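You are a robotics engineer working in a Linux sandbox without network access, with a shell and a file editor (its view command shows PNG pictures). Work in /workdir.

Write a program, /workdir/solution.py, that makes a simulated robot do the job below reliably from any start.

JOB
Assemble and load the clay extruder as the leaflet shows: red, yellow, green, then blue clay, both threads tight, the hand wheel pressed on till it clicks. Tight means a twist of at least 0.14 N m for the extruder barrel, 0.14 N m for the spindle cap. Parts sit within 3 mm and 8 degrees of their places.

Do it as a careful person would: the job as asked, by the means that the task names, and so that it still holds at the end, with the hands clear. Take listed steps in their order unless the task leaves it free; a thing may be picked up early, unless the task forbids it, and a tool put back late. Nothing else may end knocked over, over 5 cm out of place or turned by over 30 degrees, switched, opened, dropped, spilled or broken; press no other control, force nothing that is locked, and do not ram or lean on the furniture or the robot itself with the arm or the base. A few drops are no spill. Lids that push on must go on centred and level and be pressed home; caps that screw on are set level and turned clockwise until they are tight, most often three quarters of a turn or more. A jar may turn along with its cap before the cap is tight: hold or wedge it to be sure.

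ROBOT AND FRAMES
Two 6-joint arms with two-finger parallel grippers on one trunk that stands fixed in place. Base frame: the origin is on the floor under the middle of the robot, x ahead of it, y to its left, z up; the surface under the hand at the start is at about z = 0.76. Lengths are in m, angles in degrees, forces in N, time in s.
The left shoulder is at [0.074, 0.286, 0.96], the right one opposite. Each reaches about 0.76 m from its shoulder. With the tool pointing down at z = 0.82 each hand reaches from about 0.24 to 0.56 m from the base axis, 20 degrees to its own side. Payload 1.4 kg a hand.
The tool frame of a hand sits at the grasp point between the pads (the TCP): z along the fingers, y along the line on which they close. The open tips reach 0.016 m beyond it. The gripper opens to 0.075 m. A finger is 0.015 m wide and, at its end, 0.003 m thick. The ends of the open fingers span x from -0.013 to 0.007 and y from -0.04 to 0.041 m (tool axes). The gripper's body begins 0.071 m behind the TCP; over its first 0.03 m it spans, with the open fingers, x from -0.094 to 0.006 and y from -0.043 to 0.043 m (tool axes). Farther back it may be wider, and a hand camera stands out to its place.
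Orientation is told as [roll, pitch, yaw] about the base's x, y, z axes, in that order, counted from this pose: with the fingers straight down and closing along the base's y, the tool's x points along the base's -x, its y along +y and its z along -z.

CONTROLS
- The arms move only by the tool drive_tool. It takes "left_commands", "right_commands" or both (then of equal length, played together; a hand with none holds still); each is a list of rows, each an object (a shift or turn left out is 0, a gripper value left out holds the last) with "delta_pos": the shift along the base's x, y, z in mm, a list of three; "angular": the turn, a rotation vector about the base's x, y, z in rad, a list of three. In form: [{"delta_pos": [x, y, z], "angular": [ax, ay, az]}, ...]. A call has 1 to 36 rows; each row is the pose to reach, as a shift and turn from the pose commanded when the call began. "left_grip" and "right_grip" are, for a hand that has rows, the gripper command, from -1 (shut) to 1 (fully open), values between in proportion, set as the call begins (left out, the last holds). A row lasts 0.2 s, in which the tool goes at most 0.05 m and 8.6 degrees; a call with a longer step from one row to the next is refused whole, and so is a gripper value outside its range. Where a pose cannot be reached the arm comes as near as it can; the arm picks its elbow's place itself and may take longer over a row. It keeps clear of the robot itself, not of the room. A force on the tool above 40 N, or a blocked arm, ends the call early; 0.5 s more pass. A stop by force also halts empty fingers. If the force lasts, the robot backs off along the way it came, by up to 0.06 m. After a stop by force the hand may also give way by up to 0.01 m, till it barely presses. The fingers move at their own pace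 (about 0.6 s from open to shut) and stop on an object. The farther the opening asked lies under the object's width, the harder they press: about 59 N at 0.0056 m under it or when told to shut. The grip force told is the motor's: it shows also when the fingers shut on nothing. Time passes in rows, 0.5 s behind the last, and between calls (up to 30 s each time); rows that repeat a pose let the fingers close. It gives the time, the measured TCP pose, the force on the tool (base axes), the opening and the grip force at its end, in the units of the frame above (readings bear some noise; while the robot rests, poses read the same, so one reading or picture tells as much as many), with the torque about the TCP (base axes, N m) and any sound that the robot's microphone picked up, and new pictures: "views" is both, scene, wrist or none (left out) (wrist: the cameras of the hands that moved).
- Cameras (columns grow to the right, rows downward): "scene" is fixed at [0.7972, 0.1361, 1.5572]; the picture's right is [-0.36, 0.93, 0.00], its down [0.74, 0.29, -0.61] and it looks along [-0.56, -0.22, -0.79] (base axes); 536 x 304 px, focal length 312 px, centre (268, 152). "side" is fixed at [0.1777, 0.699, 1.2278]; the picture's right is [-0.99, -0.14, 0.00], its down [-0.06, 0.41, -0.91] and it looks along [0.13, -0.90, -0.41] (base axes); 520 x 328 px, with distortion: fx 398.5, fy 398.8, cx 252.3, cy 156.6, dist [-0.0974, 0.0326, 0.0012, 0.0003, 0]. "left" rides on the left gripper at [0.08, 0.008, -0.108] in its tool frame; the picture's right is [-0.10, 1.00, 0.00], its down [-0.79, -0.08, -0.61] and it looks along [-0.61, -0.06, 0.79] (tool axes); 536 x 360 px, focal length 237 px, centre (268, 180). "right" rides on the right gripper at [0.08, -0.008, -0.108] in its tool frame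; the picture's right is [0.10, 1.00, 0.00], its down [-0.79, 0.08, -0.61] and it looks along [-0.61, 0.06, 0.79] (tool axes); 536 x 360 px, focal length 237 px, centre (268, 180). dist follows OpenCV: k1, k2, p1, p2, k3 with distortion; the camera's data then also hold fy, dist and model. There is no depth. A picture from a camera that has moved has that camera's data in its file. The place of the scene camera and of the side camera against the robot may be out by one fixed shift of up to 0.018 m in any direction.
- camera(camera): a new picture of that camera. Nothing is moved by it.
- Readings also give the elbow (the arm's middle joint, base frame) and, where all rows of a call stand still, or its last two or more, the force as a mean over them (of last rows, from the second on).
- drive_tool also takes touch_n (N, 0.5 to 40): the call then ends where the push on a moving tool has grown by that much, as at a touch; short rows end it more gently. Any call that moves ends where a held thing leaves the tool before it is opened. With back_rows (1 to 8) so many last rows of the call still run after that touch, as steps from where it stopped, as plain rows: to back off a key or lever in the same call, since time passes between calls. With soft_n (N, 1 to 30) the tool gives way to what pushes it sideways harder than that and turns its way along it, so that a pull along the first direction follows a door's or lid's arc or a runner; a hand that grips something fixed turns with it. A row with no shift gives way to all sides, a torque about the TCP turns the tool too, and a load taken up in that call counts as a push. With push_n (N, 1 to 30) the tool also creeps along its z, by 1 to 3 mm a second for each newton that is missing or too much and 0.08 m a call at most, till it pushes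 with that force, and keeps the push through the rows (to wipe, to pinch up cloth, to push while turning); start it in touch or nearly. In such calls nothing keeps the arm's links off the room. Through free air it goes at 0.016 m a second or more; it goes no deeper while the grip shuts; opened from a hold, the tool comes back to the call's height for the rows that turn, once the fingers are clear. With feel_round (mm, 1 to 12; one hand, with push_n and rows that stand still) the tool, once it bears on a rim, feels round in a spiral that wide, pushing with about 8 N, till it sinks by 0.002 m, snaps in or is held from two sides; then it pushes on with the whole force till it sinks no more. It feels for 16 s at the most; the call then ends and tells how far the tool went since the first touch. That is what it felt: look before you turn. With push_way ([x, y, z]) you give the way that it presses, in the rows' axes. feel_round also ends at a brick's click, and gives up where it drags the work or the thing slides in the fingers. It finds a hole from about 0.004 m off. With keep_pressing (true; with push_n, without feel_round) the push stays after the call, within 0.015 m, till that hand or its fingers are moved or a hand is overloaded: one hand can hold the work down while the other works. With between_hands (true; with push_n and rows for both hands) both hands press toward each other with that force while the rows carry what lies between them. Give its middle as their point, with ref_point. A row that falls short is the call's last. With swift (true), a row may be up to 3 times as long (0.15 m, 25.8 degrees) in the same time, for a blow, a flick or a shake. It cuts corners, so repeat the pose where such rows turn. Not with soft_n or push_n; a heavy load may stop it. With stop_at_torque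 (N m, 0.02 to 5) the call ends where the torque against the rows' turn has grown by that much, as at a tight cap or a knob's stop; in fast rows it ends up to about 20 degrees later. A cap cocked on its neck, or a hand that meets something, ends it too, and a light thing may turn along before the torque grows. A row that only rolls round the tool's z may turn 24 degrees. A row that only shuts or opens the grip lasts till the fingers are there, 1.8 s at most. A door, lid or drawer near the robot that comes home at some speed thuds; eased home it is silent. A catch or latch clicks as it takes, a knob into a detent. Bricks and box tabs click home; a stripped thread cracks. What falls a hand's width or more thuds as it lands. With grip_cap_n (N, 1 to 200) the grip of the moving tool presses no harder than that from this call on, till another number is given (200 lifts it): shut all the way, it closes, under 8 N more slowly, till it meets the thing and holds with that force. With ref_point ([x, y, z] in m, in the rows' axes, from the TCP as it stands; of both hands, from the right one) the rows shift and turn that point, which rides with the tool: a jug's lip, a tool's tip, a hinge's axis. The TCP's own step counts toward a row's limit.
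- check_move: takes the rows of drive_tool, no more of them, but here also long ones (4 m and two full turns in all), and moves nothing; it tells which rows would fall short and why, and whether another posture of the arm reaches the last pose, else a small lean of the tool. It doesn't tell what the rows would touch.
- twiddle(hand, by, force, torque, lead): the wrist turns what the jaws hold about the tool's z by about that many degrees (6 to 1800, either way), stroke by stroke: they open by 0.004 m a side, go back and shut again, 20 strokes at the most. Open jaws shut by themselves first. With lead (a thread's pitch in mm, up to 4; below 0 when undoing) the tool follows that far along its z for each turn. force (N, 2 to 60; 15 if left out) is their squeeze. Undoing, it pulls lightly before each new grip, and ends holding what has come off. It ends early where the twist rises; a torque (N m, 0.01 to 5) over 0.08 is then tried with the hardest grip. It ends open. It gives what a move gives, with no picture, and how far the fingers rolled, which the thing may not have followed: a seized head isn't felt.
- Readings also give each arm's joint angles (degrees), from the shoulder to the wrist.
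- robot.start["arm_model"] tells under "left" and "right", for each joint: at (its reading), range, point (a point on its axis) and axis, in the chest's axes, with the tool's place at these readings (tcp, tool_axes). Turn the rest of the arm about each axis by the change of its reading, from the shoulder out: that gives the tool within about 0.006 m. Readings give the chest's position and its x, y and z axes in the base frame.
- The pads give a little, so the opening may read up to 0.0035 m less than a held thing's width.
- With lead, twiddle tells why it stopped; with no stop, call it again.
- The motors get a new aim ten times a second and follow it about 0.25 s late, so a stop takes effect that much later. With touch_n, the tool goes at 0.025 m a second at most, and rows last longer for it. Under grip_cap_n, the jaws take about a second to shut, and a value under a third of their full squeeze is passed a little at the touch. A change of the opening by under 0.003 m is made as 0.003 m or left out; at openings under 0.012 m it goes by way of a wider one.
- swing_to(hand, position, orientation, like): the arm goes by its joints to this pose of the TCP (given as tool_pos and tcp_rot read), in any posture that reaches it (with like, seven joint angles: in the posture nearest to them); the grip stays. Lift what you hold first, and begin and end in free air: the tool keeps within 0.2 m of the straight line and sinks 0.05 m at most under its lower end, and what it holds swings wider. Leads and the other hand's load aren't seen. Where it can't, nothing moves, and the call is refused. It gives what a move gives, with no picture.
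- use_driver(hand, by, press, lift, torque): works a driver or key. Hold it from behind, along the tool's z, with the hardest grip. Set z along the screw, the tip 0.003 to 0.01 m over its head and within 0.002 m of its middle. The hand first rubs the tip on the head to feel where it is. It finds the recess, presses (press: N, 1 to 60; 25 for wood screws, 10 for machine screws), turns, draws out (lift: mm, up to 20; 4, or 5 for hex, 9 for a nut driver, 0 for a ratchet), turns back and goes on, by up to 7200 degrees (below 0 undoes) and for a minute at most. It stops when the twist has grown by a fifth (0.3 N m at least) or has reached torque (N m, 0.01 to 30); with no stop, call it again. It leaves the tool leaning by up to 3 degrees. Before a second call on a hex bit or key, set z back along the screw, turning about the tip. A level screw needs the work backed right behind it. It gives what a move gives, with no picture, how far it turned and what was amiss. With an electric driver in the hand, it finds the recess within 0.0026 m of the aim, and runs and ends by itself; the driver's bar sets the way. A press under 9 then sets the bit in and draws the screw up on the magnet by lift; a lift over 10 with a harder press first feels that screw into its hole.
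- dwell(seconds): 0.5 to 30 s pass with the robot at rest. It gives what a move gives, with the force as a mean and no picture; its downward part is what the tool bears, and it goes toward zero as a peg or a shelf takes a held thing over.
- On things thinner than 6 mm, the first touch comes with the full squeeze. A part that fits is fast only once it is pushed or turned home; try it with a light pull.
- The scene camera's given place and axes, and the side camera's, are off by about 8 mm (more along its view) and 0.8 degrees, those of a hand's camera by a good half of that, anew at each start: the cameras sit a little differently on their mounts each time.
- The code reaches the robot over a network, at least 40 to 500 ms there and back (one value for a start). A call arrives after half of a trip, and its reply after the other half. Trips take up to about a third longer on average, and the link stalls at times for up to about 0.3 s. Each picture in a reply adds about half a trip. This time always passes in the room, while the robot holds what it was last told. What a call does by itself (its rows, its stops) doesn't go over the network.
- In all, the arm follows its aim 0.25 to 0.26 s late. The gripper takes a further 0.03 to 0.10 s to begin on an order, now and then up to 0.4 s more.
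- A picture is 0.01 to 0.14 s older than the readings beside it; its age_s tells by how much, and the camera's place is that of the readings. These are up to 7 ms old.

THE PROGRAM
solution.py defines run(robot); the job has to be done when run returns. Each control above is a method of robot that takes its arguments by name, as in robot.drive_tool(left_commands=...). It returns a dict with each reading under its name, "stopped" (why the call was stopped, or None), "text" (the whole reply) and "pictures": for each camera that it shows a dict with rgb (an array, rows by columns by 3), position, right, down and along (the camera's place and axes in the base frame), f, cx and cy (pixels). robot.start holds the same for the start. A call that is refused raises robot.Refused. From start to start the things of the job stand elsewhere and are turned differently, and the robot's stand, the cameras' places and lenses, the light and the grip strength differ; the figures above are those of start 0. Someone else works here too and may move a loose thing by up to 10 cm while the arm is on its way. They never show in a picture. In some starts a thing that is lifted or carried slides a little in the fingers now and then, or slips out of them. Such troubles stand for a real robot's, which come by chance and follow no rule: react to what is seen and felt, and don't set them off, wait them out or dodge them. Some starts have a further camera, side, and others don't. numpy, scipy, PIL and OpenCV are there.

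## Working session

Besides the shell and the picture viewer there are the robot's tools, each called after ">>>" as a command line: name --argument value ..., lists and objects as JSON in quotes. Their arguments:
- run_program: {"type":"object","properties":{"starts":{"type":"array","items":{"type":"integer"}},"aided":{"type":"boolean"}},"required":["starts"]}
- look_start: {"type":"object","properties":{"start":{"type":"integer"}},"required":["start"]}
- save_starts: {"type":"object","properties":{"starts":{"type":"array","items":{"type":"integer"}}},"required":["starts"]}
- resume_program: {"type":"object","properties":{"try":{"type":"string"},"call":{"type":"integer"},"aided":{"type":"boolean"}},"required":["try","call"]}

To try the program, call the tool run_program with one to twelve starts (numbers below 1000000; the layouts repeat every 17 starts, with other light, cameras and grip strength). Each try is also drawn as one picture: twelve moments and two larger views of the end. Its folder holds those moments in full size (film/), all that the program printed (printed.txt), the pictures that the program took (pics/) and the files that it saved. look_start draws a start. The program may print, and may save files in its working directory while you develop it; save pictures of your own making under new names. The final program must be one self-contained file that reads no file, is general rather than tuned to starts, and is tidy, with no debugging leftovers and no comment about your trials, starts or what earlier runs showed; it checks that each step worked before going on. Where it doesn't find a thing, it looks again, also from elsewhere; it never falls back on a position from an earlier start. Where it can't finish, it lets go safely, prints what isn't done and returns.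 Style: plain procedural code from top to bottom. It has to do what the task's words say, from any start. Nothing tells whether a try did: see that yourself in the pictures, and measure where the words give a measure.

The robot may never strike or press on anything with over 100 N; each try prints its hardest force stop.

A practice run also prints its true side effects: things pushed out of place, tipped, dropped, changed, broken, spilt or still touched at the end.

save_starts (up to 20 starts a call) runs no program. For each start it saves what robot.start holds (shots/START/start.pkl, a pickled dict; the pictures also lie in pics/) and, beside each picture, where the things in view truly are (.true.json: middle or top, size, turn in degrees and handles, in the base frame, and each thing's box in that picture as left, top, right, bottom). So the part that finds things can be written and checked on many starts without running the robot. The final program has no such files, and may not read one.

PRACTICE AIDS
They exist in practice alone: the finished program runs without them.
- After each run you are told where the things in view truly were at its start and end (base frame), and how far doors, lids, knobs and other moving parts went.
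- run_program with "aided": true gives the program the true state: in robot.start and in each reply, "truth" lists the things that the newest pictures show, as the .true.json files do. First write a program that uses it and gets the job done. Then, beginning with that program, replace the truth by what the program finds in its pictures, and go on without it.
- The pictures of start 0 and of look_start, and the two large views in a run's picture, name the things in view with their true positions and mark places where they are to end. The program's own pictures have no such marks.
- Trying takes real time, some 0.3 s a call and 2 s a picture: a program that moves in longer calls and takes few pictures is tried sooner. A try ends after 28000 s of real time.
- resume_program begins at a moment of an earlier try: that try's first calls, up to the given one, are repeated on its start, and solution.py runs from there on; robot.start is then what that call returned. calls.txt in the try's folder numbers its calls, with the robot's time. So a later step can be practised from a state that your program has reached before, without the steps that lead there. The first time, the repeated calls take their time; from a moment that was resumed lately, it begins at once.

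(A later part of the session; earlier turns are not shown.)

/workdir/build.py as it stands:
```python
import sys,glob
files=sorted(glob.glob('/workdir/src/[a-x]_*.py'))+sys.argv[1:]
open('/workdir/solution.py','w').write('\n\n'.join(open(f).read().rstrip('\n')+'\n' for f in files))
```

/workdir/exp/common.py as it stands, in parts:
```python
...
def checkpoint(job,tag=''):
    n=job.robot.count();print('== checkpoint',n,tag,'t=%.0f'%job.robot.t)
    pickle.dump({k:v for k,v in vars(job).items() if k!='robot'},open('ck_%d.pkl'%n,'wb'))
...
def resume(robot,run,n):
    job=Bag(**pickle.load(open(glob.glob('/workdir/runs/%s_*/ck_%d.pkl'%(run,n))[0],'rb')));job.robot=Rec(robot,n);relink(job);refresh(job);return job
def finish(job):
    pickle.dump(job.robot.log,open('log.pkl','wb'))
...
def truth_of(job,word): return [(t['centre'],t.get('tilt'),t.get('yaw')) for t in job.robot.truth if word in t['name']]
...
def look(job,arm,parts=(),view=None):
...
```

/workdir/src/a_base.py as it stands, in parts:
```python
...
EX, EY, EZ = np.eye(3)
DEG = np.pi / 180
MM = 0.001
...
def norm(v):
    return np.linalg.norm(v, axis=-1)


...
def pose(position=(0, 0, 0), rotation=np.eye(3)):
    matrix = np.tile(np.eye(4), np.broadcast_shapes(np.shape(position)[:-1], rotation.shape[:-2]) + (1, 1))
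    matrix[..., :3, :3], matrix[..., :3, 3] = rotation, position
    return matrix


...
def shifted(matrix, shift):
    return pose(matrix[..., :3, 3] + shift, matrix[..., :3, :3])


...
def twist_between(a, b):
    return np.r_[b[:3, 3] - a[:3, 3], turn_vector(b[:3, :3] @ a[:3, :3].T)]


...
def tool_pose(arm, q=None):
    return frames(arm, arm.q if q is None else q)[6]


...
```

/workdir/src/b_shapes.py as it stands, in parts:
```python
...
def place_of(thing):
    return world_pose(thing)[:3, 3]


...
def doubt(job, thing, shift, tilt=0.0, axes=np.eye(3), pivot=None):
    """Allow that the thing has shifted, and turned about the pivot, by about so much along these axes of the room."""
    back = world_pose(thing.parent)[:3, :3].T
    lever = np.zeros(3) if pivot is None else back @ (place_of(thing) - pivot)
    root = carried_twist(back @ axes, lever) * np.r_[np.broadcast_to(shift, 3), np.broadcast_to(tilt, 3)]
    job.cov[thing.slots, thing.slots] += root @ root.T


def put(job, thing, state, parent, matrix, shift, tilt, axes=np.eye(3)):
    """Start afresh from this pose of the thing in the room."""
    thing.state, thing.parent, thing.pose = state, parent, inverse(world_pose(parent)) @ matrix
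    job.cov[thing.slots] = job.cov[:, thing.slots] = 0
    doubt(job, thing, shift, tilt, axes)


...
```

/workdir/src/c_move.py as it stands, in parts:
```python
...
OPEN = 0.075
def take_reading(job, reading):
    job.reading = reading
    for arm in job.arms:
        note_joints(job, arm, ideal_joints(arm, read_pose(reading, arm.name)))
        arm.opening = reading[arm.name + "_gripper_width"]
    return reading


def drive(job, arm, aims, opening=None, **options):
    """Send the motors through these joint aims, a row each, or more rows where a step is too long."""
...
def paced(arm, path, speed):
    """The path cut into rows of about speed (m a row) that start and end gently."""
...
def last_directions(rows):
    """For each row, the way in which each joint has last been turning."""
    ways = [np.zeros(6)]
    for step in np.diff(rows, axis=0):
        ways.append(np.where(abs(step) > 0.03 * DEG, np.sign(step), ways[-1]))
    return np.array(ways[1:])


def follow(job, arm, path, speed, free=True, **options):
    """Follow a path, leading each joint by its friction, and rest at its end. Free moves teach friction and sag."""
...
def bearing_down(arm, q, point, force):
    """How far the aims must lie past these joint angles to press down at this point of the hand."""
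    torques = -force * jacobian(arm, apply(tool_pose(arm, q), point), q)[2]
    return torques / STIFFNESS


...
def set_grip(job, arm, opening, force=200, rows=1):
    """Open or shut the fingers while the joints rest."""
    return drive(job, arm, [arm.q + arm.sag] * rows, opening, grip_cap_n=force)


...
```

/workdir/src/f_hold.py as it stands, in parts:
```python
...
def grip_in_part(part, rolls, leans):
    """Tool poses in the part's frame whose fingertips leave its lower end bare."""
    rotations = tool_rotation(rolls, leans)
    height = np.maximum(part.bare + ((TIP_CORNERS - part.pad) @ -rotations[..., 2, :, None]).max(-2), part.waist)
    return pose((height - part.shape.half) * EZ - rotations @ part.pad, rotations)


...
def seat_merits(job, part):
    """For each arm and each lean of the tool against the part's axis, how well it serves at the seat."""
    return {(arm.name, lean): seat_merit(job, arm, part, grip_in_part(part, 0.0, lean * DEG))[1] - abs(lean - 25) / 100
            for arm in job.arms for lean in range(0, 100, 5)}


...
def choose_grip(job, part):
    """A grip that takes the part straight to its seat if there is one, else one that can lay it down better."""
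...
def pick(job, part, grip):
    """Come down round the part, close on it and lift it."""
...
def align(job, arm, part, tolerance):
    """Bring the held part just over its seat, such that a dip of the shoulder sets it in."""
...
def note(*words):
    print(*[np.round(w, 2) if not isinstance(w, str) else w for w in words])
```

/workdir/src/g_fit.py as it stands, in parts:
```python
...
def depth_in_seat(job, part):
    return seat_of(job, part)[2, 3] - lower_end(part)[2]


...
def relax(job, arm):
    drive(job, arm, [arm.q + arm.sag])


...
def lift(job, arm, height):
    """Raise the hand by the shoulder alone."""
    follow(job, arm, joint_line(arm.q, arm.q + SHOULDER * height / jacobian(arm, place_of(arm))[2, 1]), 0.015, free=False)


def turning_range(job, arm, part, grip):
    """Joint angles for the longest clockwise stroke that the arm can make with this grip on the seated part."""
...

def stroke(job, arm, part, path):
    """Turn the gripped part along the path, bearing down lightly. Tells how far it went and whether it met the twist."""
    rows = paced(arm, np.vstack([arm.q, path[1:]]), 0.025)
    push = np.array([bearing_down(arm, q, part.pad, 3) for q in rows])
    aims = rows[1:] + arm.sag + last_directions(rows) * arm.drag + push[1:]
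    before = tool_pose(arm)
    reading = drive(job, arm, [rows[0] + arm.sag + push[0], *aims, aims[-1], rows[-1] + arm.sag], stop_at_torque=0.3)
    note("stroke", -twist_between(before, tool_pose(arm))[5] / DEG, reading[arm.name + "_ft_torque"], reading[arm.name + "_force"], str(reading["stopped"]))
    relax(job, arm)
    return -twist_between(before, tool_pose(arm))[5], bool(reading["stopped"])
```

>>> resume_program --try "020_start10" --call 497 --aided true

```text
start 10: the program ran to its end; ended at 1145 s after 104 calls; force stops 0; side effects: ext head is still touched; picture: runs/025_start10/film.png
truly, at the start (base frame, m): brass die middle [0.332, -0.037, 0.774], turned 174.0 degrees; clay pellet middle [0.436, -0.088, 0.778], turned 75.0 degrees; clay pellet middle [0.342, 0.085, 0.778], turned 78.0 degrees; clay pellet middle [0.303, 0.038, 0.778], turned 2.0 degrees; clay pellet middle [0.335, 0.146, 0.778], turned -7.0 degrees; piston middle [0.362, 0.293, 0.776], turned 60.0 degrees; extruder barrel middle [0.416, 0.244, 0.788], turned 92.0 degrees; spindle cap middle [0.512, -0.156, 0.783], turned 75.0 degrees; hand wheel middle [0.351, -0.278, 0.782], turned -65.0 degrees; extruder board middle [0.42, 0.01, 0.764], turned -90.0 degrees; extruder stand middle [0.47, 0.01, 0.799], turned -90.0 degrees; extruder leaflet middle [0.7, -0.003, 0.893], turned -86.0 degrees
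truly, at the end (base frame, m): brass die middle [0.443, 0.016, 0.829], turned 157.0 degrees; clay pellet middle [0.442, 0.015, 0.844], turned 15.0 degrees; clay pellet middle [0.443, 0.015, 0.862], turned 56.0 degrees; clay pellet middle [0.443, 0.015, 0.88], turned -15.0 degrees; clay pellet middle [0.443, 0.015, 0.898], turned -46.0 degrees; piston middle [0.443, 0.015, 0.914], turned -10.0 degrees; extruder barrel middle [0.443, 0.015, 0.869], turned 173.0 degrees; spindle cap middle [0.443, 0.015, 0.947], turned -166.0 degrees; hand wheel middle [0.351, -0.278, 0.782], turned -65.0 degrees; extruder stand middle [0.443, 0.015, 0.799], turned -126.0 degrees; extruder board middle [0.42, 0.01, 0.764], turned -90.0 degrees; extruder leaflet middle [0.7, -0.003, 0.893], turned -86.0 degrees; bead board middle [0.415, 0.038, 0.455], turned -90.0 degrees
.6]
stroke 150.18 [-0.09 -0.16  0.06] [-8.9  2.  -2.9] None
total 601 [([0.47, 0.008, 0.95], 0, -4.0)] [([0.47, 0.008, 0.869], 0, -154.0)] [([0.47, 0.008, 0.799], 0, -92.0)] 7.9 t 973.4
== checkpoint 546 stroke t=973
err [ 0.4 -0.4  2.8]
stroke 149.73 [ 0.06 -0.08  0.06] [-1.6 -0.5 -0.8] None
total 750 [([0.47, 0.008, 0.949], 0, -150.0)] [([0.47, 0.008, 0.869], 0, -154.0)] [([0.47, 0.008, 0.799], 0, -92.0)] 8.8 t 996.8
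== checkpoint 553 stroke t=997
err [ 0.6 -1.5  3.6]
stroke 149.97 [ 0.19 -0.07 -0.02] [ 6.1 -3.   2.7] None
total 901 [([0.47, 0.008, 0.948], 0, 63.0)] [([0.47, 0.008, 0.869], 0, -154.0)] [([0.47, 0.008, 0.799], 0, -92.0)] 9.6 t 1020.7
== checkpoint 560 stroke t=1021
err [-1.6  1.5 -2.9]
stroke 150.14 [ 0.06 -0.06  0.04] [-3.4  0.1 -1.7] None
total 1051 [([0.47, 0.008, 0.948], 0, -84.0)] [([0.47, 0.008, 0.869], 0, -154.0)] [([0.47, 0.008, 0.799], 0, -92.0)] 10.4 t 1043.4
== checkpoint 567 stroke t=1043
err [ 0.1  0.7 -2.6]
stroke 150.96 [-0.03 -0.13  0.18] [-8.3 -1.  -2.8] None
total 1202 [([0.464, 0.007, 0.947], 0, -137.0)] [([0.464, 0.007, 0.869], 0, -159.0)] [([0.464, 0.007, 0.799], 0, -97.0)] 11.3 t 1066.4
== checkpoint 574 stroke t=1066
err [-1.3  0.8 -1.5]
  STOP drive_tool stopped in row 33 (left hand): the torque grew by the amount asked; the commanded pose is now the measured one
  TEXT ['stopped in row 33 (left hand): the torque grew by the amount asked; the commanded pose is now the measured one']
stroke 132.78 [ 0.02 -0.11 -0.07] [7.  0.3 3.7] stopped in row 33 (left hand): the torque grew by the amount asked; the commanded pose is now the measured one
total 1335 [([0.44, 0.015, 0.947], 0, -164.0)] [([0.44, 0.015, 0.869], 0, 174.0)] [([0.44, 0.015, 0.799], 0, -124.0)] 12.1 t 1086.5
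== checkpoint 580 stroke t=1086
err [0.1 8.6 5.3]
stroke 20.08 [-0.17 -0.15  0.08] [ 0.7 -2.2 -0.3] None
total 1343 [([0.442, 0.015, 0.947], 0, -166.0)] [([0.442, 0.015, 0.869], 0, 173.0)] [([0.442, 0.015, 0.799], 0, -125.0)] 12.8 t 1102.2
== checkpoint 587 stroke t=1102
err [-13.2  11.3  -0.8]
stroke 138.9 [ 0.12 -0.04  0.21] [-7.  -0.5 -2.1] None
total 1483 [([0.442, 0.015, 0.947], 0, -166.0)] [([0.443, 0.015, 0.869], 0, 173.0)] [([0.443, 0.015, 0.799], 0, -125.0)] 12.9 t 1120.8
== checkpoint 594 stroke t=1121
err [-12.2  -0.3  -7. ]
stroke 148.69 [0.08 0.03 0.19] [-6.1 -2.2 -3.3] None
total 1632 [([0.443, 0.015, 0.947], 0, -166.0)] [([0.443, 0.015, 0.869], 0, 173.0)] [([0.443, 0.015, 0.799], 0, -126.0)] 13.7 t 1144.5
== checkpoint 601 stroke t=1144
```

```bash
cd /workdir && cat runs/025*/printed.txt | cut -c1-250 | head -40
```

```text
low [([0.473, 0.011, 0.96], 7, -132.0)] [([0.471, 0.008, 0.869], 0, -153.0)] [([0.471, 0.008, 0.799], 0, -91.0)] -1.4 t 847.6
stirred [([0.474, 0.01, 0.957], 8, -132.0)] [([0.471, 0.008, 0.869], 0, -153.0)] [([0.471, 0.008, 0.799], 0, -91.0)] 1.3 t 852.5
stirred [([0.474, 0.01, 0.955], 8, -132.0)] [([0.471, 0.008, 0.869], 0, -153.0)] [([0.471, 0.008, 0.799], 0, -91.0)] 3.8 t 857.4
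stirred [([0.474, 0.01, 0.955], 7, -132.0)] [([0.471, 0.008, 0.869], 0, -153.0)] [([0.47, 0.008, 0.799], 0, -91.0)] 4.3 t 862.3
  look 508 left {'mat': 0.88, 'stand': 0.88, 'barrel': 0.85, 'cap': 0.84} [-0.1 -0.  -0.   0.  -0.  -0. ] [array([3. , 2.2, 1.4])] 1.3s
  look 509 right {'mat': 0.0, 'stand': 0.0, 'barrel': 0.77, 'cap': 0.63} [ 0.9 -1.6 -0.3 -0.1  0.1 -0.3] [array([ 1.1, -1.9, -0.2])] 1.0s
in [([0.474, 0.01, 0.955], 7, -132.0)] [([0.47, 0.008, 0.869], 0, -153.0)] [([0.47, 0.008, 0.799], 0, -91.0)] 1.8 t 864.0
== checkpoint 510 in t=864
back [([0.47, 0.008, 0.953], 0, -132.0)] [([0.47, 0.008, 0.869], 0, -153.0)] [([0.47, 0.008, 0.799], 0, -91.0)] 6.0 t 870.9
[('left', 20, 25), ('left', 30, 44), ('left', 40, 49), ('left', 50, 51), ('left', 60, 51), ('left', 70, 50), ('left', 80, 37), ('left', 90, 11), ('right', 20, 0), ('right', 30, 30), ('right', 40, 41), ('right', 50, 45), ('right', 60, 47), ('right', 7
left 50
  look 516 left {'mat': 0.94, 'stand': 0.87, 'barrel': 0.8, 'cap': 0.82} [-0.4  0.8 -0.7  0.1  0.2  0. ] [array([ 0. , -0. ,  0.6])] 0.2s
round [([0.47, 0.008, 0.953], 0, -132.0)] [([0.47, 0.008, 0.869], 0, -153.0)] [([0.47, 0.008, 0.799], 0, -91.0)] 5.4 t 884.5
== checkpoint 518 round t=884
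err [ 0.7 -0.5  6. ]
stroke 149.7 [ 0.02 -0.04  0.04] [-10.7   2.6  -4.3] None
total 150 [([0.471, 0.008, 0.953], 0, 78.0)] [([0.471, 0.008, 0.869], 0, -153.0)] [([0.471, 0.008, 0.799], 0, -92.0)] 5.4 t 905.9
== checkpoint 525 stroke t=906
err [ 1.8 -1.4  2.7]
stroke 150.28 [ 0.06 -0.1   0.02] [ 1.6  0.  -0.2] None
total 300 [([0.471, 0.008, 0.952], 0, -71.0)] [([0.471, 0.008, 0.869], 0, -153.0)] [([0.471, 0.008, 0.799], 0, -92.0)] 6.3 t 928.4
== checkpoint 532 stroke t=928
err [ 0.4 -0.1 -2.5]
stroke 150.35 [ 0.01 -0.23  0.03] [-7.7  1.4 -3.2] None
total 451 [([0.47, 0.008, 0.951], 0, 143.0)] [([0.47, 0.008, 0.869], 0, -154.0)] [([0.47, 0.008, 0.799], 0, -92.0)] 7.1 t 951.0
== checkpoint 539 stroke t=951
err [ 0.6 -0.3 -2.6]
stroke 150.18 [-0.09 -0.16  0.06] [-8.9  2.  -2.9] None
total 601 [([0.47, 0.008, 0.95], 0, -4.0)] [([0.47, 0.008, 0.869], 0, -154.0)] [([0.47, 0.008, 0.799], 0, -92.0)] 7.9 t 973.4
== checkpoint 546 stroke t=973
err [ 0.4 -0.4  2.8]
stroke 149.73 [ 0.06 -0.08  0.06] [-1.6 -0.5 -0.8] None
total 750 [([0.47, 0.008, 0.949], 0, -150.0)] [([0.47, 0.008, 0.869], 0, -154.0)] [([0.47, 0.008, 0.799], 0, -92.0)] 8.8 t 996.8
== checkpoint 553 stroke t=997
err [ 0.6 -1.5  3.6]
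stroke 149.97 [ 0.19 -0.07 -0.02] [ 6.1 -3.   2.7] None
total 901 [([0.47, 0.008, 0.948], 0, 63.0)] [([0.47, 0.008, 0.869], 0, -154.0)] [([0.47, 0.008, 0.799], 0, -92.0)] 9.6 t 1020.7
== checkpoint 560 stroke t=1021
err [-1.6  1.5 -2.9]
stroke 150.14 [ 0.06 -0.06  0.04] [-3.4  0.1 -1.7] None
```

```bash
cd /workdir && python - <<'E'
s=open('src/g_fit.py').read()
a=s.index('def stroke(')
s=s[:a]+'''def stroke(job, arm, part, path, speed, force):
    """Turn the gripped part along the path, bearing down on it. Tells how far it went and whether it met the twist."""
    rows = paced(arm, np.vstack([arm.q, path[1:]]), speed)
    push = np.array([bearing_down(arm, q, part.pad, force) for q in rows])
    aims = rows[1:] + arm.sag + last_directions(rows) * arm.drag + push[1:]
    before = tool_pose(arm)
    reading = drive(job, arm, [rows[0] + arm.sag + push[0], *aims, aims[-1], rows[-1] + arm.sag], stop_at_torque=0.15)
    note("stroke", -twist_between(before, tool_pose(arm))[5] / DEG, reading[arm.name + "_ft_torque"], reading[arm.name + "_force"], str(reading["stopped"]))
    return -twist_between(before, tool_pose(arm))[5], bool(reading["stopped"])
'''
open('src/g_fit.py','w').write(s)
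E
cat > exp/e16.py <<'E'
def run(robot):
    job=resume(robot,'025',518);L,R=job.arms;part=job.cap;arm=L;o=R;grip=grip_in_part(part,0.,50*DEG)
    def tell(tag):
        job.robot.camera(camera='scene');print(tag,truth_of(job,'cap'),truth_of(job,'barrel'),truth_of(job,'stand'),round(depth_in_seat(job,part)/MM,1),'t',job.robot.t)
    try:
        take_reading(job,job.robot.dwell(seconds=.5));tell('start')
        total=0;stops=0
        for k in range(10):
            path=turning_range(job,arm,part,grip);i=norm(path-arm.q).argmin()
            follow(job,arm,path[:i+1][::-1],.045);print('err',((place_of(arm)-tool_pose(arm,path[0])[:3,3])/MM).round(1))
            set_grip(job,arm,0,35,4)
            while stops<3:
                i=norm(path-arm.q).argmin()
                if i>len(path)-4: break
                slow=total>930*DEG
                a,met=stroke(job,arm,part,path[i:i+(18 if slow else 99)],.014 if slow else .043,8 if slow else 3);total+=a
                stops=0 if not met else stops+1 if a<15*DEG else 1
                if slow: tell('total %.0f'%(total/DEG))
                part.pose=shifted(part.pose,-EZ*a/(2*np.pi)*2*MM)
            relax(job,arm);set_grip(job,arm,OPEN,rows=1);tell('total %.0f'%(total/DEG));checkpoint(job,'stroke')
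            if stops==3 or total>1150*DEG: break
        lift(job,arm,.04);doubt(job,job.stand,np.array([2,2,0])*MM,np.array([0,0,3])*DEG);doubt(job,part,np.array([0,0,2])*MM);look(job,arm,[part]);tell('done');checkpoint(job,'cap on')
    except Exception: traceback.print_exc(file=__import__('sys').stdout)
    finish(job)
E
python build.py exp/common.py exp/e16.py
```

```text
(no output)
```

>>> resume_program --try "025_start10" --call 518 --aided true

```text
start 10: the program ran to its end; ended at 1053 s after 59 calls; force stops 0; side effects: none; picture: runs/026_start10/film.png
truly, at the start (base frame, m): brass die middle [0.332, -0.037, 0.774], turned 174.0 degrees; clay pellet middle [0.436, -0.088, 0.778], turned 75.0 degrees; clay pellet middle [0.342, 0.085, 0.778], turned 78.0 degrees; clay pellet middle [0.303, 0.038, 0.778], turned 2.0 degrees; clay pellet middle [0.335, 0.146, 0.778], turned -7.0 degrees; piston middle [0.362, 0.293, 0.776], turned 60.0 degrees; extruder barrel middle [0.416, 0.244, 0.788], turned 92.0 degrees; spindle cap middle [0.512, -0.156, 0.783], turned 75.0 degrees; hand wheel middle [0.351, -0.278, 0.782], turned -65.0 degrees; extruder board middle [0.42, 0.01, 0.764], turned -90.0 degrees; extruder stand middle [0.47, 0.01, 0.799], turned -90.0 degrees; extruder leaflet middle [0.7, -0.003, 0.893], turned -86.0 degrees
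truly, at the end (base frame, m): brass die middle [0.47, 0.009, 0.829], turned -170.0 degrees; clay pellet middle [0.47, 0.008, 0.844], turned 48.0 degrees; clay pellet middle [0.47, 0.009, 0.862], turned 88.0 degrees; clay pellet middle [0.47, 0.009, 0.88], turned 17.0 degrees; clay pellet middle [0.47, 0.008, 0.898], turned -13.0 degrees; extruder barrel middle [0.47, 0.009, 0.869], turned -154.0 degrees; spindle cap middle [0.47, 0.009, 0.947], turned -132.0 degrees; hand wheel middle [0.351, -0.278, 0.782], turned -65.0 degrees; extruder stand middle [0.47, 0.009, 0.799], turned -92.0 degrees; extruder board middle [0.42, 0.01, 0.764], turned -90.0 degrees; extruder leaflet middle [0.7, -0.003, 0.893], turned -86.0 degrees; burnt clay offcut middle [0.76, -0.29, 0.766], turned -90.0 degrees; kneaded clay lump middle [0.879, -0.02, 0.773]
799], 0, -91.0)] 6.2 t 903.2
== checkpoint 527 stroke t=903
err [1.5 0.5 3.8]
stroke 152.09 [0.06 0.27 0.03] [ 0.8 -0.8  0.8] None
total 298 [([0.471, 0.008, 0.952], 0, -66.0)] [([0.471, 0.008, 0.869], 0, -153.0)] [([0.471, 0.008, 0.799], 0, -92.0)] 7.1 t 921.8
== checkpoint 533 stroke t=922
err [-0.5  1.   1.7]
stroke 149.03 [0.14 0.48 0.14] [-8.4  0.3 -0.5] None
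total 447 [([0.47, 0.008, 0.951], 0, 147.0)] [([0.47, 0.008, 0.869], 0, -153.0)] [([0.47, 0.008, 0.799], 0, -91.0)] 7.9 t 940.4
== checkpoint 539 stroke t=940
err [-0.4  1.5  1. ]
stroke 148.35 [0.28 0.59 0.1 ] [-6.2  0.3  0. ] None
total 596 [([0.47, 0.008, 0.95], 0, 0.0)] [([0.47, 0.008, 0.869], 0, -153.0)] [([0.47, 0.008, 0.799], 0, -91.0)] 8.7 t 959.0
== checkpoint 545 stroke t=959
err [0.3 1.3 0.4]
stroke 148.38 [0.12 0.49 0.06] [-9.2  0.9  0.2] None
total 744 [([0.47, 0.008, 0.949], 0, -146.0)] [([0.47, 0.008, 0.869], 0, -153.0)] [([0.47, 0.008, 0.799], 0, -91.0)] 9.6 t 977.5
== checkpoint 551 stroke t=978
err [-0.7  0.9 -0. ]
stroke 147.75 [0.27 0.54 0.1 ] [-4.6  0.1  1.3] None
total 892 [([0.47, 0.008, 0.948], 0, 68.0)] [([0.47, 0.008, 0.869], 0, -153.0)] [([0.47, 0.008, 0.799], 0, -91.0)] 10.4 t 996.1
== checkpoint 557 stroke t=996
err [-0.1  0.1  1.7]
stroke 148.01 [0.14 0.5  0.02] [-2.4  0.5  0.6] None
total 1040 [([0.47, 0.008, 0.948], 0, -78.0)] [([0.47, 0.008, 0.869], 0, -153.0)] [([0.47, 0.008, 0.799], 0, -91.0)] 11.2 t 1015.2
== checkpoint 563 stroke t=1015
err [ 0.8  0.  -0.4]
stroke 49.08 [-0.12 -0.03  0.3 ] [-2.5 -1.2 -0.1] None
total 1089 [([0.47, 0.008, 0.947], 0, -126.0)] [([0.47, 0.008, 0.869], 0, -153.0)] [([0.47, 0.008, 0.799], 0, -91.0)] 11.2 t 1032.5
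stroke 51.33 [-0.13  0.14  0.32] [ 2.6 -4.  -0.5] None
total 1140 [([0.47, 0.008, 0.947], 0, -132.0)] [([0.47, 0.008, 0.869], 0, -153.0)] [([0.47, 0.008, 0.799], 0, -92.0)] 11.5 t 1039.0
stroke 49.58 [ 0.13 -0.07  0.38] [-4.7 -3.2  0.4] None
total 1190 [([0.47, 0.009, 0.947], 0, -133.0)] [([0.47, 0.009, 0.869], 0, -154.0)] [([0.47, 0.009, 0.799], 0, -92.0)] 11.8 t 1046.5
total 1190 [([0.47, 0.009, 0.947], 0, -132.0)] [([0.47, 0.009, 0.869], 0, -154.0)] [([0.47, 0.009, 0.799], 0, -92.0)] 12.0 t 1048.8
== checkpoint 574 stroke t=1049
  look 576 left {'mat': 0.95, 'stand': 0.68, 'barrel': 0.83, 'cap': 0.64} [ 0.3  0.8  0.1  0.1 -0.   0.2] [array([-0.3, -0.5,  0.5])] 1.3s
done [([0.47, 0.009, 0.947], 0, -132.0)] [([0.47, 0.009, 0.869], 0, -154.0)] [([0.47, 0.009, 0.799], 0, -92.0)] 11.5 t 1051.3
== checkpoint 577 cap on t=1051
```

```bash
cd /workdir && cat runs/026*/printed.txt | cut -c1-250 | head -30
```

```text
start [([0.47, 0.008, 0.953], 0, -132.0)] [([0.47, 0.008, 0.869], 0, -153.0)] [([0.47, 0.008, 0.799], 0, -91.0)] 5.4 t 886.1
err [1.1 0.6 5.8]
  STOP drive_tool stopped in row 22 (left hand): the torque grew by the amount asked; the commanded pose is now the measured one
  TEXT ['stopped in row 22 (left hand): the torque grew by the amount asked; the commanded pose is now the measured one']
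stroke 126.42 [ 0.06 -0.09 -0.08] [ 5.7 -0.5  3.1] stopped in row 22 (left hand): the torque grew by the amount asked; the commanded pose is now the measured one
stroke 19.65 [0.16 0.23 0.08] [ 0.4 -0.3  2.2] None
total 146 [([0.471, 0.008, 0.953], 0, 84.0)] [([0.471, 0.008, 0.869], 0, -153.0)] [([0.471, 0.008, 0.799], 0, -91.0)] 6.2 t 903.2
== checkpoint 527 stroke t=903
err [1.5 0.5 3.8]
stroke 152.09 [0.06 0.27 0.03] [ 0.8 -0.8  0.8] None
total 298 [([0.471, 0.008, 0.952], 0, -66.0)] [([0.471, 0.008, 0.869], 0, -153.0)] [([0.471, 0.008, 0.799], 0, -92.0)] 7.1 t 921.8
== checkpoint 533 stroke t=922
err [-0.5  1.   1.7]
stroke 149.03 [0.14 0.48 0.14] [-8.4  0.3 -0.5] None
total 447 [([0.47, 0.008, 0.951], 0, 147.0)] [([0.47, 0.008, 0.869], 0, -153.0)] [([0.47, 0.008, 0.799], 0, -91.0)] 7.9 t 940.4
== checkpoint 539 stroke t=940
err [-0.4  1.5  1. ]
stroke 148.35 [0.28 0.59 0.1 ] [-6.2  0.3  0. ] None
total 596 [([0.47, 0.008, 0.95], 0, 0.0)] [([0.47, 0.008, 0.869], 0, -153.0)] [([0.47, 0.008, 0.799], 0, -91.0)] 8.7 t 959.0
== checkpoint 545 stroke t=959
err [0.3 1.3 0.4]
stroke 148.38 [0.12 0.49 0.06] [-9.2  0.9  0.2] None
total 744 [([0.47, 0.008, 0.949], 0, -146.0)] [([0.47, 0.008, 0.869], 0, -153.0)] [([0.47, 0.008, 0.799], 0, -91.0)] 9.6 t 977.5
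== checkpoint 551 stroke t=978
err [-0.7  0.9 -0. ]
stroke 147.75 [0.27 0.54 0.1 ] [-4.6  0.1  1.3] None
total 892 [([0.47, 0.008, 0.948], 0, 68.0)] [([0.47, 0.008, 0.869], 0, -153.0)] [([0.47, 0.008, 0.799], 0, -91.0)] 10.4 t 996.1
== checkpoint 557 stroke t=996
err [-0.1  0.1  1.7]
stroke 148.01 [0.14 0.5  0.02] [-2.4  0.5  0.6] None
```

```bash
cd /workdir && python - <<'E'
s=open('src/g_fit.py').read()
a=s.index('def stroke(')
s=s[:a]+'''def stroke(job, arm, part, path, speed, force):
    """Turn the gripped part along the path, bearing down on it. Tells how far it went and the twist at its end."""
    rows = paced(arm, np.vstack([arm.q, path[1:]]), speed)
    push = np.array([bearing_down(arm, q, part.pad, force) for q in rows])
    aims = rows[1:] + arm.sag + last_directions(rows) * arm.drag + push[1:]
    before = tool_pose(arm)
    reading = drive(job, arm, [rows[0] + arm.sag + push[0], *aims, aims[-1]])
    note("stroke", -twist_between(before, tool_pose(arm))[5] / DEG, reading[arm.name + "_ft_torque"], reading[arm.name + "_force"], reading[arm.name + "_grasp_force"], arm.opening / MM)
    return -twist_between(before, tool_pose(arm))[5], reading[arm.name + "_ft_torque"][2]
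'''
open('src/g_fit.py','w').write(s)
E
cat > exp/e17.py <<'E'
def run(robot):
    job=resume(robot,'026',563);L,R=job.arms;part=job.cap;arm=L;o=R;grip=grip_in_part(part,0.,50*DEG)
    def tell(tag):
        job.robot.camera(camera='scene');print(tag,truth_of(job,'cap'),truth_of(job,'barrel'),truth_of(job,'stand'),round(depth_in_seat(job,part)/MM,1),'t',job.robot.t)
    try:
        take_reading(job,job.robot.dwell(seconds=.5));tell('start')
        path=turning_range(job,arm,part,grip);i=norm(path-arm.q).argmin()
        follow(job,arm,path[:i+1][::-1],.045)
        for F in (35,35,35,35,35,35,50,50,200):
            set_grip(job,arm,0,F,4) if F!=35 or i==50 else 0
            i=norm(path-arm.q).argmin()
            stroke(job,arm,part,path[i:i+6],.014,8);tell('F %d'%F)
        relax(job,arm);set_grip(job,arm,OPEN,rows=1)
        lift(job,arm,.05);doubt(job,job.stand,np.array([2,2,0])*MM,np.array([0,0,3])*DEG);doubt(job,part,np.array([0,0,2])*MM);look(job,arm,[part]);tell('done');checkpoint(job,'cap on')
        part=job.wheel;put(job,part,'loose',None,pose([.351,-.278,.782]),np.array([4,4,.3])*MM,np.ones(3)*DEG)
        g=choose_grip(job,part);print(g.arm.name,g.lean,g.merit,{k:round(v,2) for k,v in part.seat_merits.items() if v>-3});arm=g.arm
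        pick(job,part,g);print('width',g.arm.opening);checkpoint(job,'picked')
        align(job,arm,part,.6*MM);print(truth_of(job,'wheel'),truth_of(job,'cap'),place_of(part));checkpoint(job,'aligned')
    except Exception: traceback.print_exc(file=__import__('sys').stdout)
    finish(job)
E
python build.py exp/common.py exp/e17.py
```

```text
(no output)
```

>>> resume_program --try "026_start10" --call 563 --aided true

```text
start 10: the program ran to its end; ended at 1132 s after 76 calls; force stops 0; side effects: ext wheel is still touched; picture: runs/027_start10/film.png
truly, at the start (base frame, m): brass die middle [0.332, -0.037, 0.774], turned 174.0 degrees; clay pellet middle [0.436, -0.088, 0.778], turned 75.0 degrees; clay pellet middle [0.342, 0.085, 0.778], turned 78.0 degrees; clay pellet middle [0.303, 0.038, 0.778], turned 2.0 degrees; clay pellet middle [0.335, 0.146, 0.778], turned -7.0 degrees; piston middle [0.362, 0.293, 0.776], turned 60.0 degrees; extruder barrel middle [0.416, 0.244, 0.788], turned 92.0 degrees; spindle cap middle [0.512, -0.156, 0.783], turned 75.0 degrees; hand wheel middle [0.351, -0.278, 0.782], turned -65.0 degrees; extruder board middle [0.42, 0.01, 0.764], turned -90.0 degrees; extruder stand middle [0.47, 0.01, 0.799], turned -90.0 degrees; extruder leaflet middle [0.7, -0.003, 0.893], turned -86.0 degrees
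truly, at the end (base frame, m): brass die middle [0.47, 0.008, 0.829], turned -170.0 degrees; clay pellet middle [0.47, 0.007, 0.844], turned 48.0 degrees; clay pellet middle [0.471, 0.009, 0.862], turned 89.0 degrees; clay pellet middle [0.471, 0.008, 0.88], turned 17.0 degrees; clay pellet middle [0.47, 0.008, 0.898], turned -12.0 degrees; extruder barrel middle [0.47, 0.008, 0.869], turned -153.0 degrees; spindle cap middle [0.47, 0.008, 0.948], turned -78.0 degrees; hand wheel middle [0.47, 0.008, 0.995], turned -13.0 degrees; extruder stand middle [0.47, 0.008, 0.799], turned -91.0 degrees; extruder board middle [0.42, 0.009, 0.764], turned -90.0 degrees; extruder leaflet middle [0.7, -0.003, 0.893], turned -86.0 degrees
.0, 'cap': 0.0, 'wheel': 0.83} [-1.5  2.3 -1.3  0.4  0.4  0.1] [array([ 1.2, -0.7,  0. ])] 0.1s
  look 596 right {'mat': 0.88, 'stand': 0.52, 'barrel': 0.0, 'cap': 0.0, 'wheel': 0.79} [0.1 0.8 0.2 0.2 0.  0.4] [array([ 0.3, -0. ,  0. ])] 0.1s
width 0.0422
== checkpoint 599 picked t=1082
  look 603 left {'mat': 0.92, 'stand': 0.83, 'barrel': 0.87, 'cap': 0.85, 'wheel': 0.89} [ 0.1 -1.3 -0.4 -0.1 -0.1 -0.1] [array([ 1.3, -0.4, -1.9])] 0.1s
  look 604 right {'mat': 0.92, 'stand': 0.0, 'barrel': 0.0, 'cap': 0.8, 'wheel': 0.76} [-0.4 -0.2 -0.5 -0.   0.1 -0. ] [array([ 0.1,  0.4, -0.1])] 0.1s
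align wheel 31.84 [-0.97  0.28 -0.  ] 0.28
  look 613 left {'mat': 0.92, 'stand': 0.81, 'barrel': 0.89, 'cap': 0.83, 'wheel': 0.82} [-0.1 -0.1  0.1  0.  -0.   0. ] [array([ 0.1, -0.2, -0.2])] 0.2s
  look 614 right {'mat': 0.94, 'stand': 0.0, 'barrel': 0.0, 'cap': 0.83, 'wheel': 0.75} [ 0.1  0.3 -0.1 -0.  -0.   0. ] [array([0. , 0.4, 0.1])] 0.1s
align wheel 2.26 [-1.25  0.13 -0.  ] 0.44
  look 622 left {'mat': 0.93, 'stand': 0.81, 'barrel': 0.88, 'cap': 0.86, 'wheel': 0.83} [-0. -0.  0. -0. -0.  0.] [array([ 0.1, -0. , -0.1])] 0.2s
  look 623 right {'mat': 0.95, 'stand': 0.0, 'barrel': 0.44, 'cap': 0.83, 'wheel': 0.78} [ 0.2 -0.2 -0.3 -0.   0.  -0. ] [array([-0. , -0.5, -0.1])] 0.2s
align wheel -0.47 [-0.44  0.92 -0.  ] 0.69
  look 626 left {'mat': 0.94, 'stand': 0.79, 'barrel': 0.88, 'cap': 0.85, 'wheel': 0.85} [-0.1  0.  -0.1  0.   0.   0. ] [array([-0.5, -0.3,  0.1])] 0.2s
  look 627 right {'mat': 0.94, 'stand': 0.0, 'barrel': 0.38, 'cap': 0.82, 'wheel': 0.75} [ 0.1  0.  -0.2 -0.   0.   0. ] [array([-0.1, -0.2, -0.1])] 0.2s
align wheel -0.34 [0.38 0.79 0.  ] 0.33
  look 633 left {'mat': 0.94, 'stand': 0.77, 'barrel': 0.86, 'cap': 0.86, 'wheel': 0.81} [-0.  -0.1 -0.  -0.  -0.  -0. ] [array([0.8, 0.2, 0.1])] 0.2s
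  look 634 right {'mat': 0.95, 'stand': 0.0, 'barrel': 0.38, 'cap': 0.84, 'wheel': 0.79} [ 0.2 -0.4 -0.1 -0.   0.  -0.1] [array([-0. , -0.7, -0.3])] 0.2s
align wheel -0.32 [-1.    0.63 -0.  ] 1.2
  look 638 left {'mat': 0.94, 'stand': 0.77, 'barrel': 0.87, 'cap': 0.86, 'wheel': 0.83} [-0.  -0.  -0.1 -0.   0.   0. ] [array([-0.1, -0.1, -0. ])] 0.2s
  look 639 right {'mat': 0.95, 'stand': 0.0, 'barrel': 0.39, 'cap': 0.84, 'wheel': 0.76} [-0.1  0.4 -0.   0.   0.   0.1] [array([-0.1,  0.6,  0.1])] 0.2s
align wheel -1.13 [-0.15 -0.09  0.  ] 0.63
[([0.47, 0.008, 0.995], 1, -13.0)] [([0.47, 0.008, 0.948], 0, -78.0)] [0.4702 0.0086 0.9942]
== checkpoint 639 aligned t=1131
```

```bash
cd /workdir && cat runs/027*/printed.txt | cut -c1-250 | head -30
```

```text
start [([0.47, 0.008, 0.948], 0, -78.0)] [([0.47, 0.008, 0.869], 0, -153.0)] [([0.47, 0.008, 0.799], 0, -91.0)] 11.2 t 1016.8
stroke 14.76 [ 0.05 -0.22  0.09] [ 3.2 -7.8  2.8] 0.0 74.9
F 35 [([0.47, 0.008, 0.948], 0, -78.0)] [([0.47, 0.008, 0.869], 0, -153.0)] [([0.47, 0.008, 0.799], 0, -91.0)] 11.2 t 1028.5
stroke 14.93 [-0.21 -0.44  0.06] [ 1.5 -5.   1.7] 0.0 74.9
F 35 [([0.471, 0.008, 0.948], 0, -78.0)] [([0.47, 0.008, 0.869], 0, -153.0)] [([0.47, 0.008, 0.799], 0, -91.0)] 11.2 t 1032.0
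stroke 11.64 [-0.04 -0.17  0.09] [ 3.8 -6.3  2.6] 0.0 74.9
F 35 [([0.47, 0.008, 0.948], 0, -78.0)] [([0.47, 0.008, 0.869], 0, -153.0)] [([0.47, 0.008, 0.799], 0, -91.0)] 11.2 t 1035.4
stroke 11.46 [-0.01 -0.03  0.11] [ 3.8 -5.   2.4] 0.0 74.9
F 35 [([0.47, 0.008, 0.948], 0, -78.0)] [([0.47, 0.008, 0.869], 0, -153.0)] [([0.47, 0.008, 0.799], 0, -91.0)] 11.2 t 1039.2
stroke 11.92 [0.07 0.02 0.08] [ 3.8 -5.5 -0.8] 0.0 74.9
F 35 [([0.47, 0.008, 0.948], 0, -78.0)] [([0.47, 0.008, 0.869], 0, -153.0)] [([0.47, 0.008, 0.799], 0, -91.0)] 11.2 t 1042.9
stroke 13.97 [ 0.   -0.08  0.11] [-4.2  1.4 -0.3] 0.1 74.9
F 35 [([0.47, 0.008, 0.948], 0, -78.0)] [([0.47, 0.008, 0.869], 0, -153.0)] [([0.47, 0.008, 0.799], 0, -91.0)] 11.2 t 1046.8
stroke 10.97 [-0.05 -0.05  0.13] [-7.   3.8 -0.1] 42.5 0.0
F 50 [([0.47, 0.008, 0.948], 0, -78.0)] [([0.47, 0.008, 0.869], 0, -153.0)] [([0.47, 0.008, 0.799], 0, -91.0)] 11.2 t 1052.3
stroke 11.12 [-0.07  0.    0.13] [-6.8  3.   0.7] 42.0 0.0
F 50 [([0.47, 0.008, 0.948], 0, -78.0)] [([0.47, 0.008, 0.869], 0, -153.0)] [([0.47, 0.008, 0.799], 0, -91.0)] 11.2 t 1057.9
stroke 11.43 [-0.16 -0.07  0.15] [-8.1  4.6 -1.6] 42.1 0.0
F 200 [([0.47, 0.008, 0.948], 0, -78.0)] [([0.47, 0.008, 0.869], 0, -153.0)] [([0.47, 0.008, 0.799], 0, -91.0)] 11.2 t 1063.4
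  look 591 left {'mat': 0.8, 'stand': 0.79, 'barrel': 0.8, 'cap': 0.73} [-0.5  0.4 -0.   0.   0.1  0.2] [array([-0.4,  0.1, -0.9])] 0.1s
done [([0.47, 0.008, 0.948], 0, -78.0)] [([0.47, 0.008, 0.869], 0, -153.0)] [([0.47, 0.008, 0.799], 0, -91.0)] 12.2 t 1068.7
== checkpoint 592 cap on t=1069
right 40 1.9144688416896098 {('left', 30): np.float64(0.19), ('left', 35): np.float64(0.9), ('left', 40): np.float64(0.85), ('left', 45): np.float64(0.8), ('left', 50): np.float64(0.75), ('left', 55): np.float64(0.7), ('left', 60): np.float64(0.65), 
  look 594 right {'mat': 0.89, 'stand': 0.6, 'barrel': 0.0, 'cap': 0.0, 'wheel': 0.83} [-1.5  2.3 -1.3  0.4  0.4  0.1] [array([ 1.2, -0.7,  0. ])] 0.1s
  look 596 right {'mat': 0.88, 'stand': 0.52, 'barrel': 0.0, 'cap': 0.0, 'wheel': 0.79} [0.1 0.8 0.2 0.2 0.  0.4] [array([ 0.3, -0. ,  0. ])] 0.1s
width 0.0422
== checkpoint 599 picked t=1082
  look 603 left {'mat': 0.92, 'stand': 0.83, 'barrel': 0.87, 'cap': 0.85, 'wheel': 0.89} [ 0.1 -1.3 -0.4 -0.1 -0.1 -0.1] [array([ 1.3, -0.4, -1.9])] 0.1s
  look 604 right {'mat': 0.92, 'stand': 0.0, 'barrel': 0.0, 'cap': 0.8, 'wheel': 0.76} [-0.4 -0.2 -0.5 -0.   0.1 -0. ] [array([ 0.1,  0.4, -0.1])] 0.1s
align wheel 31.84 [-0.97  0.28 -0.  ] 0.28
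```

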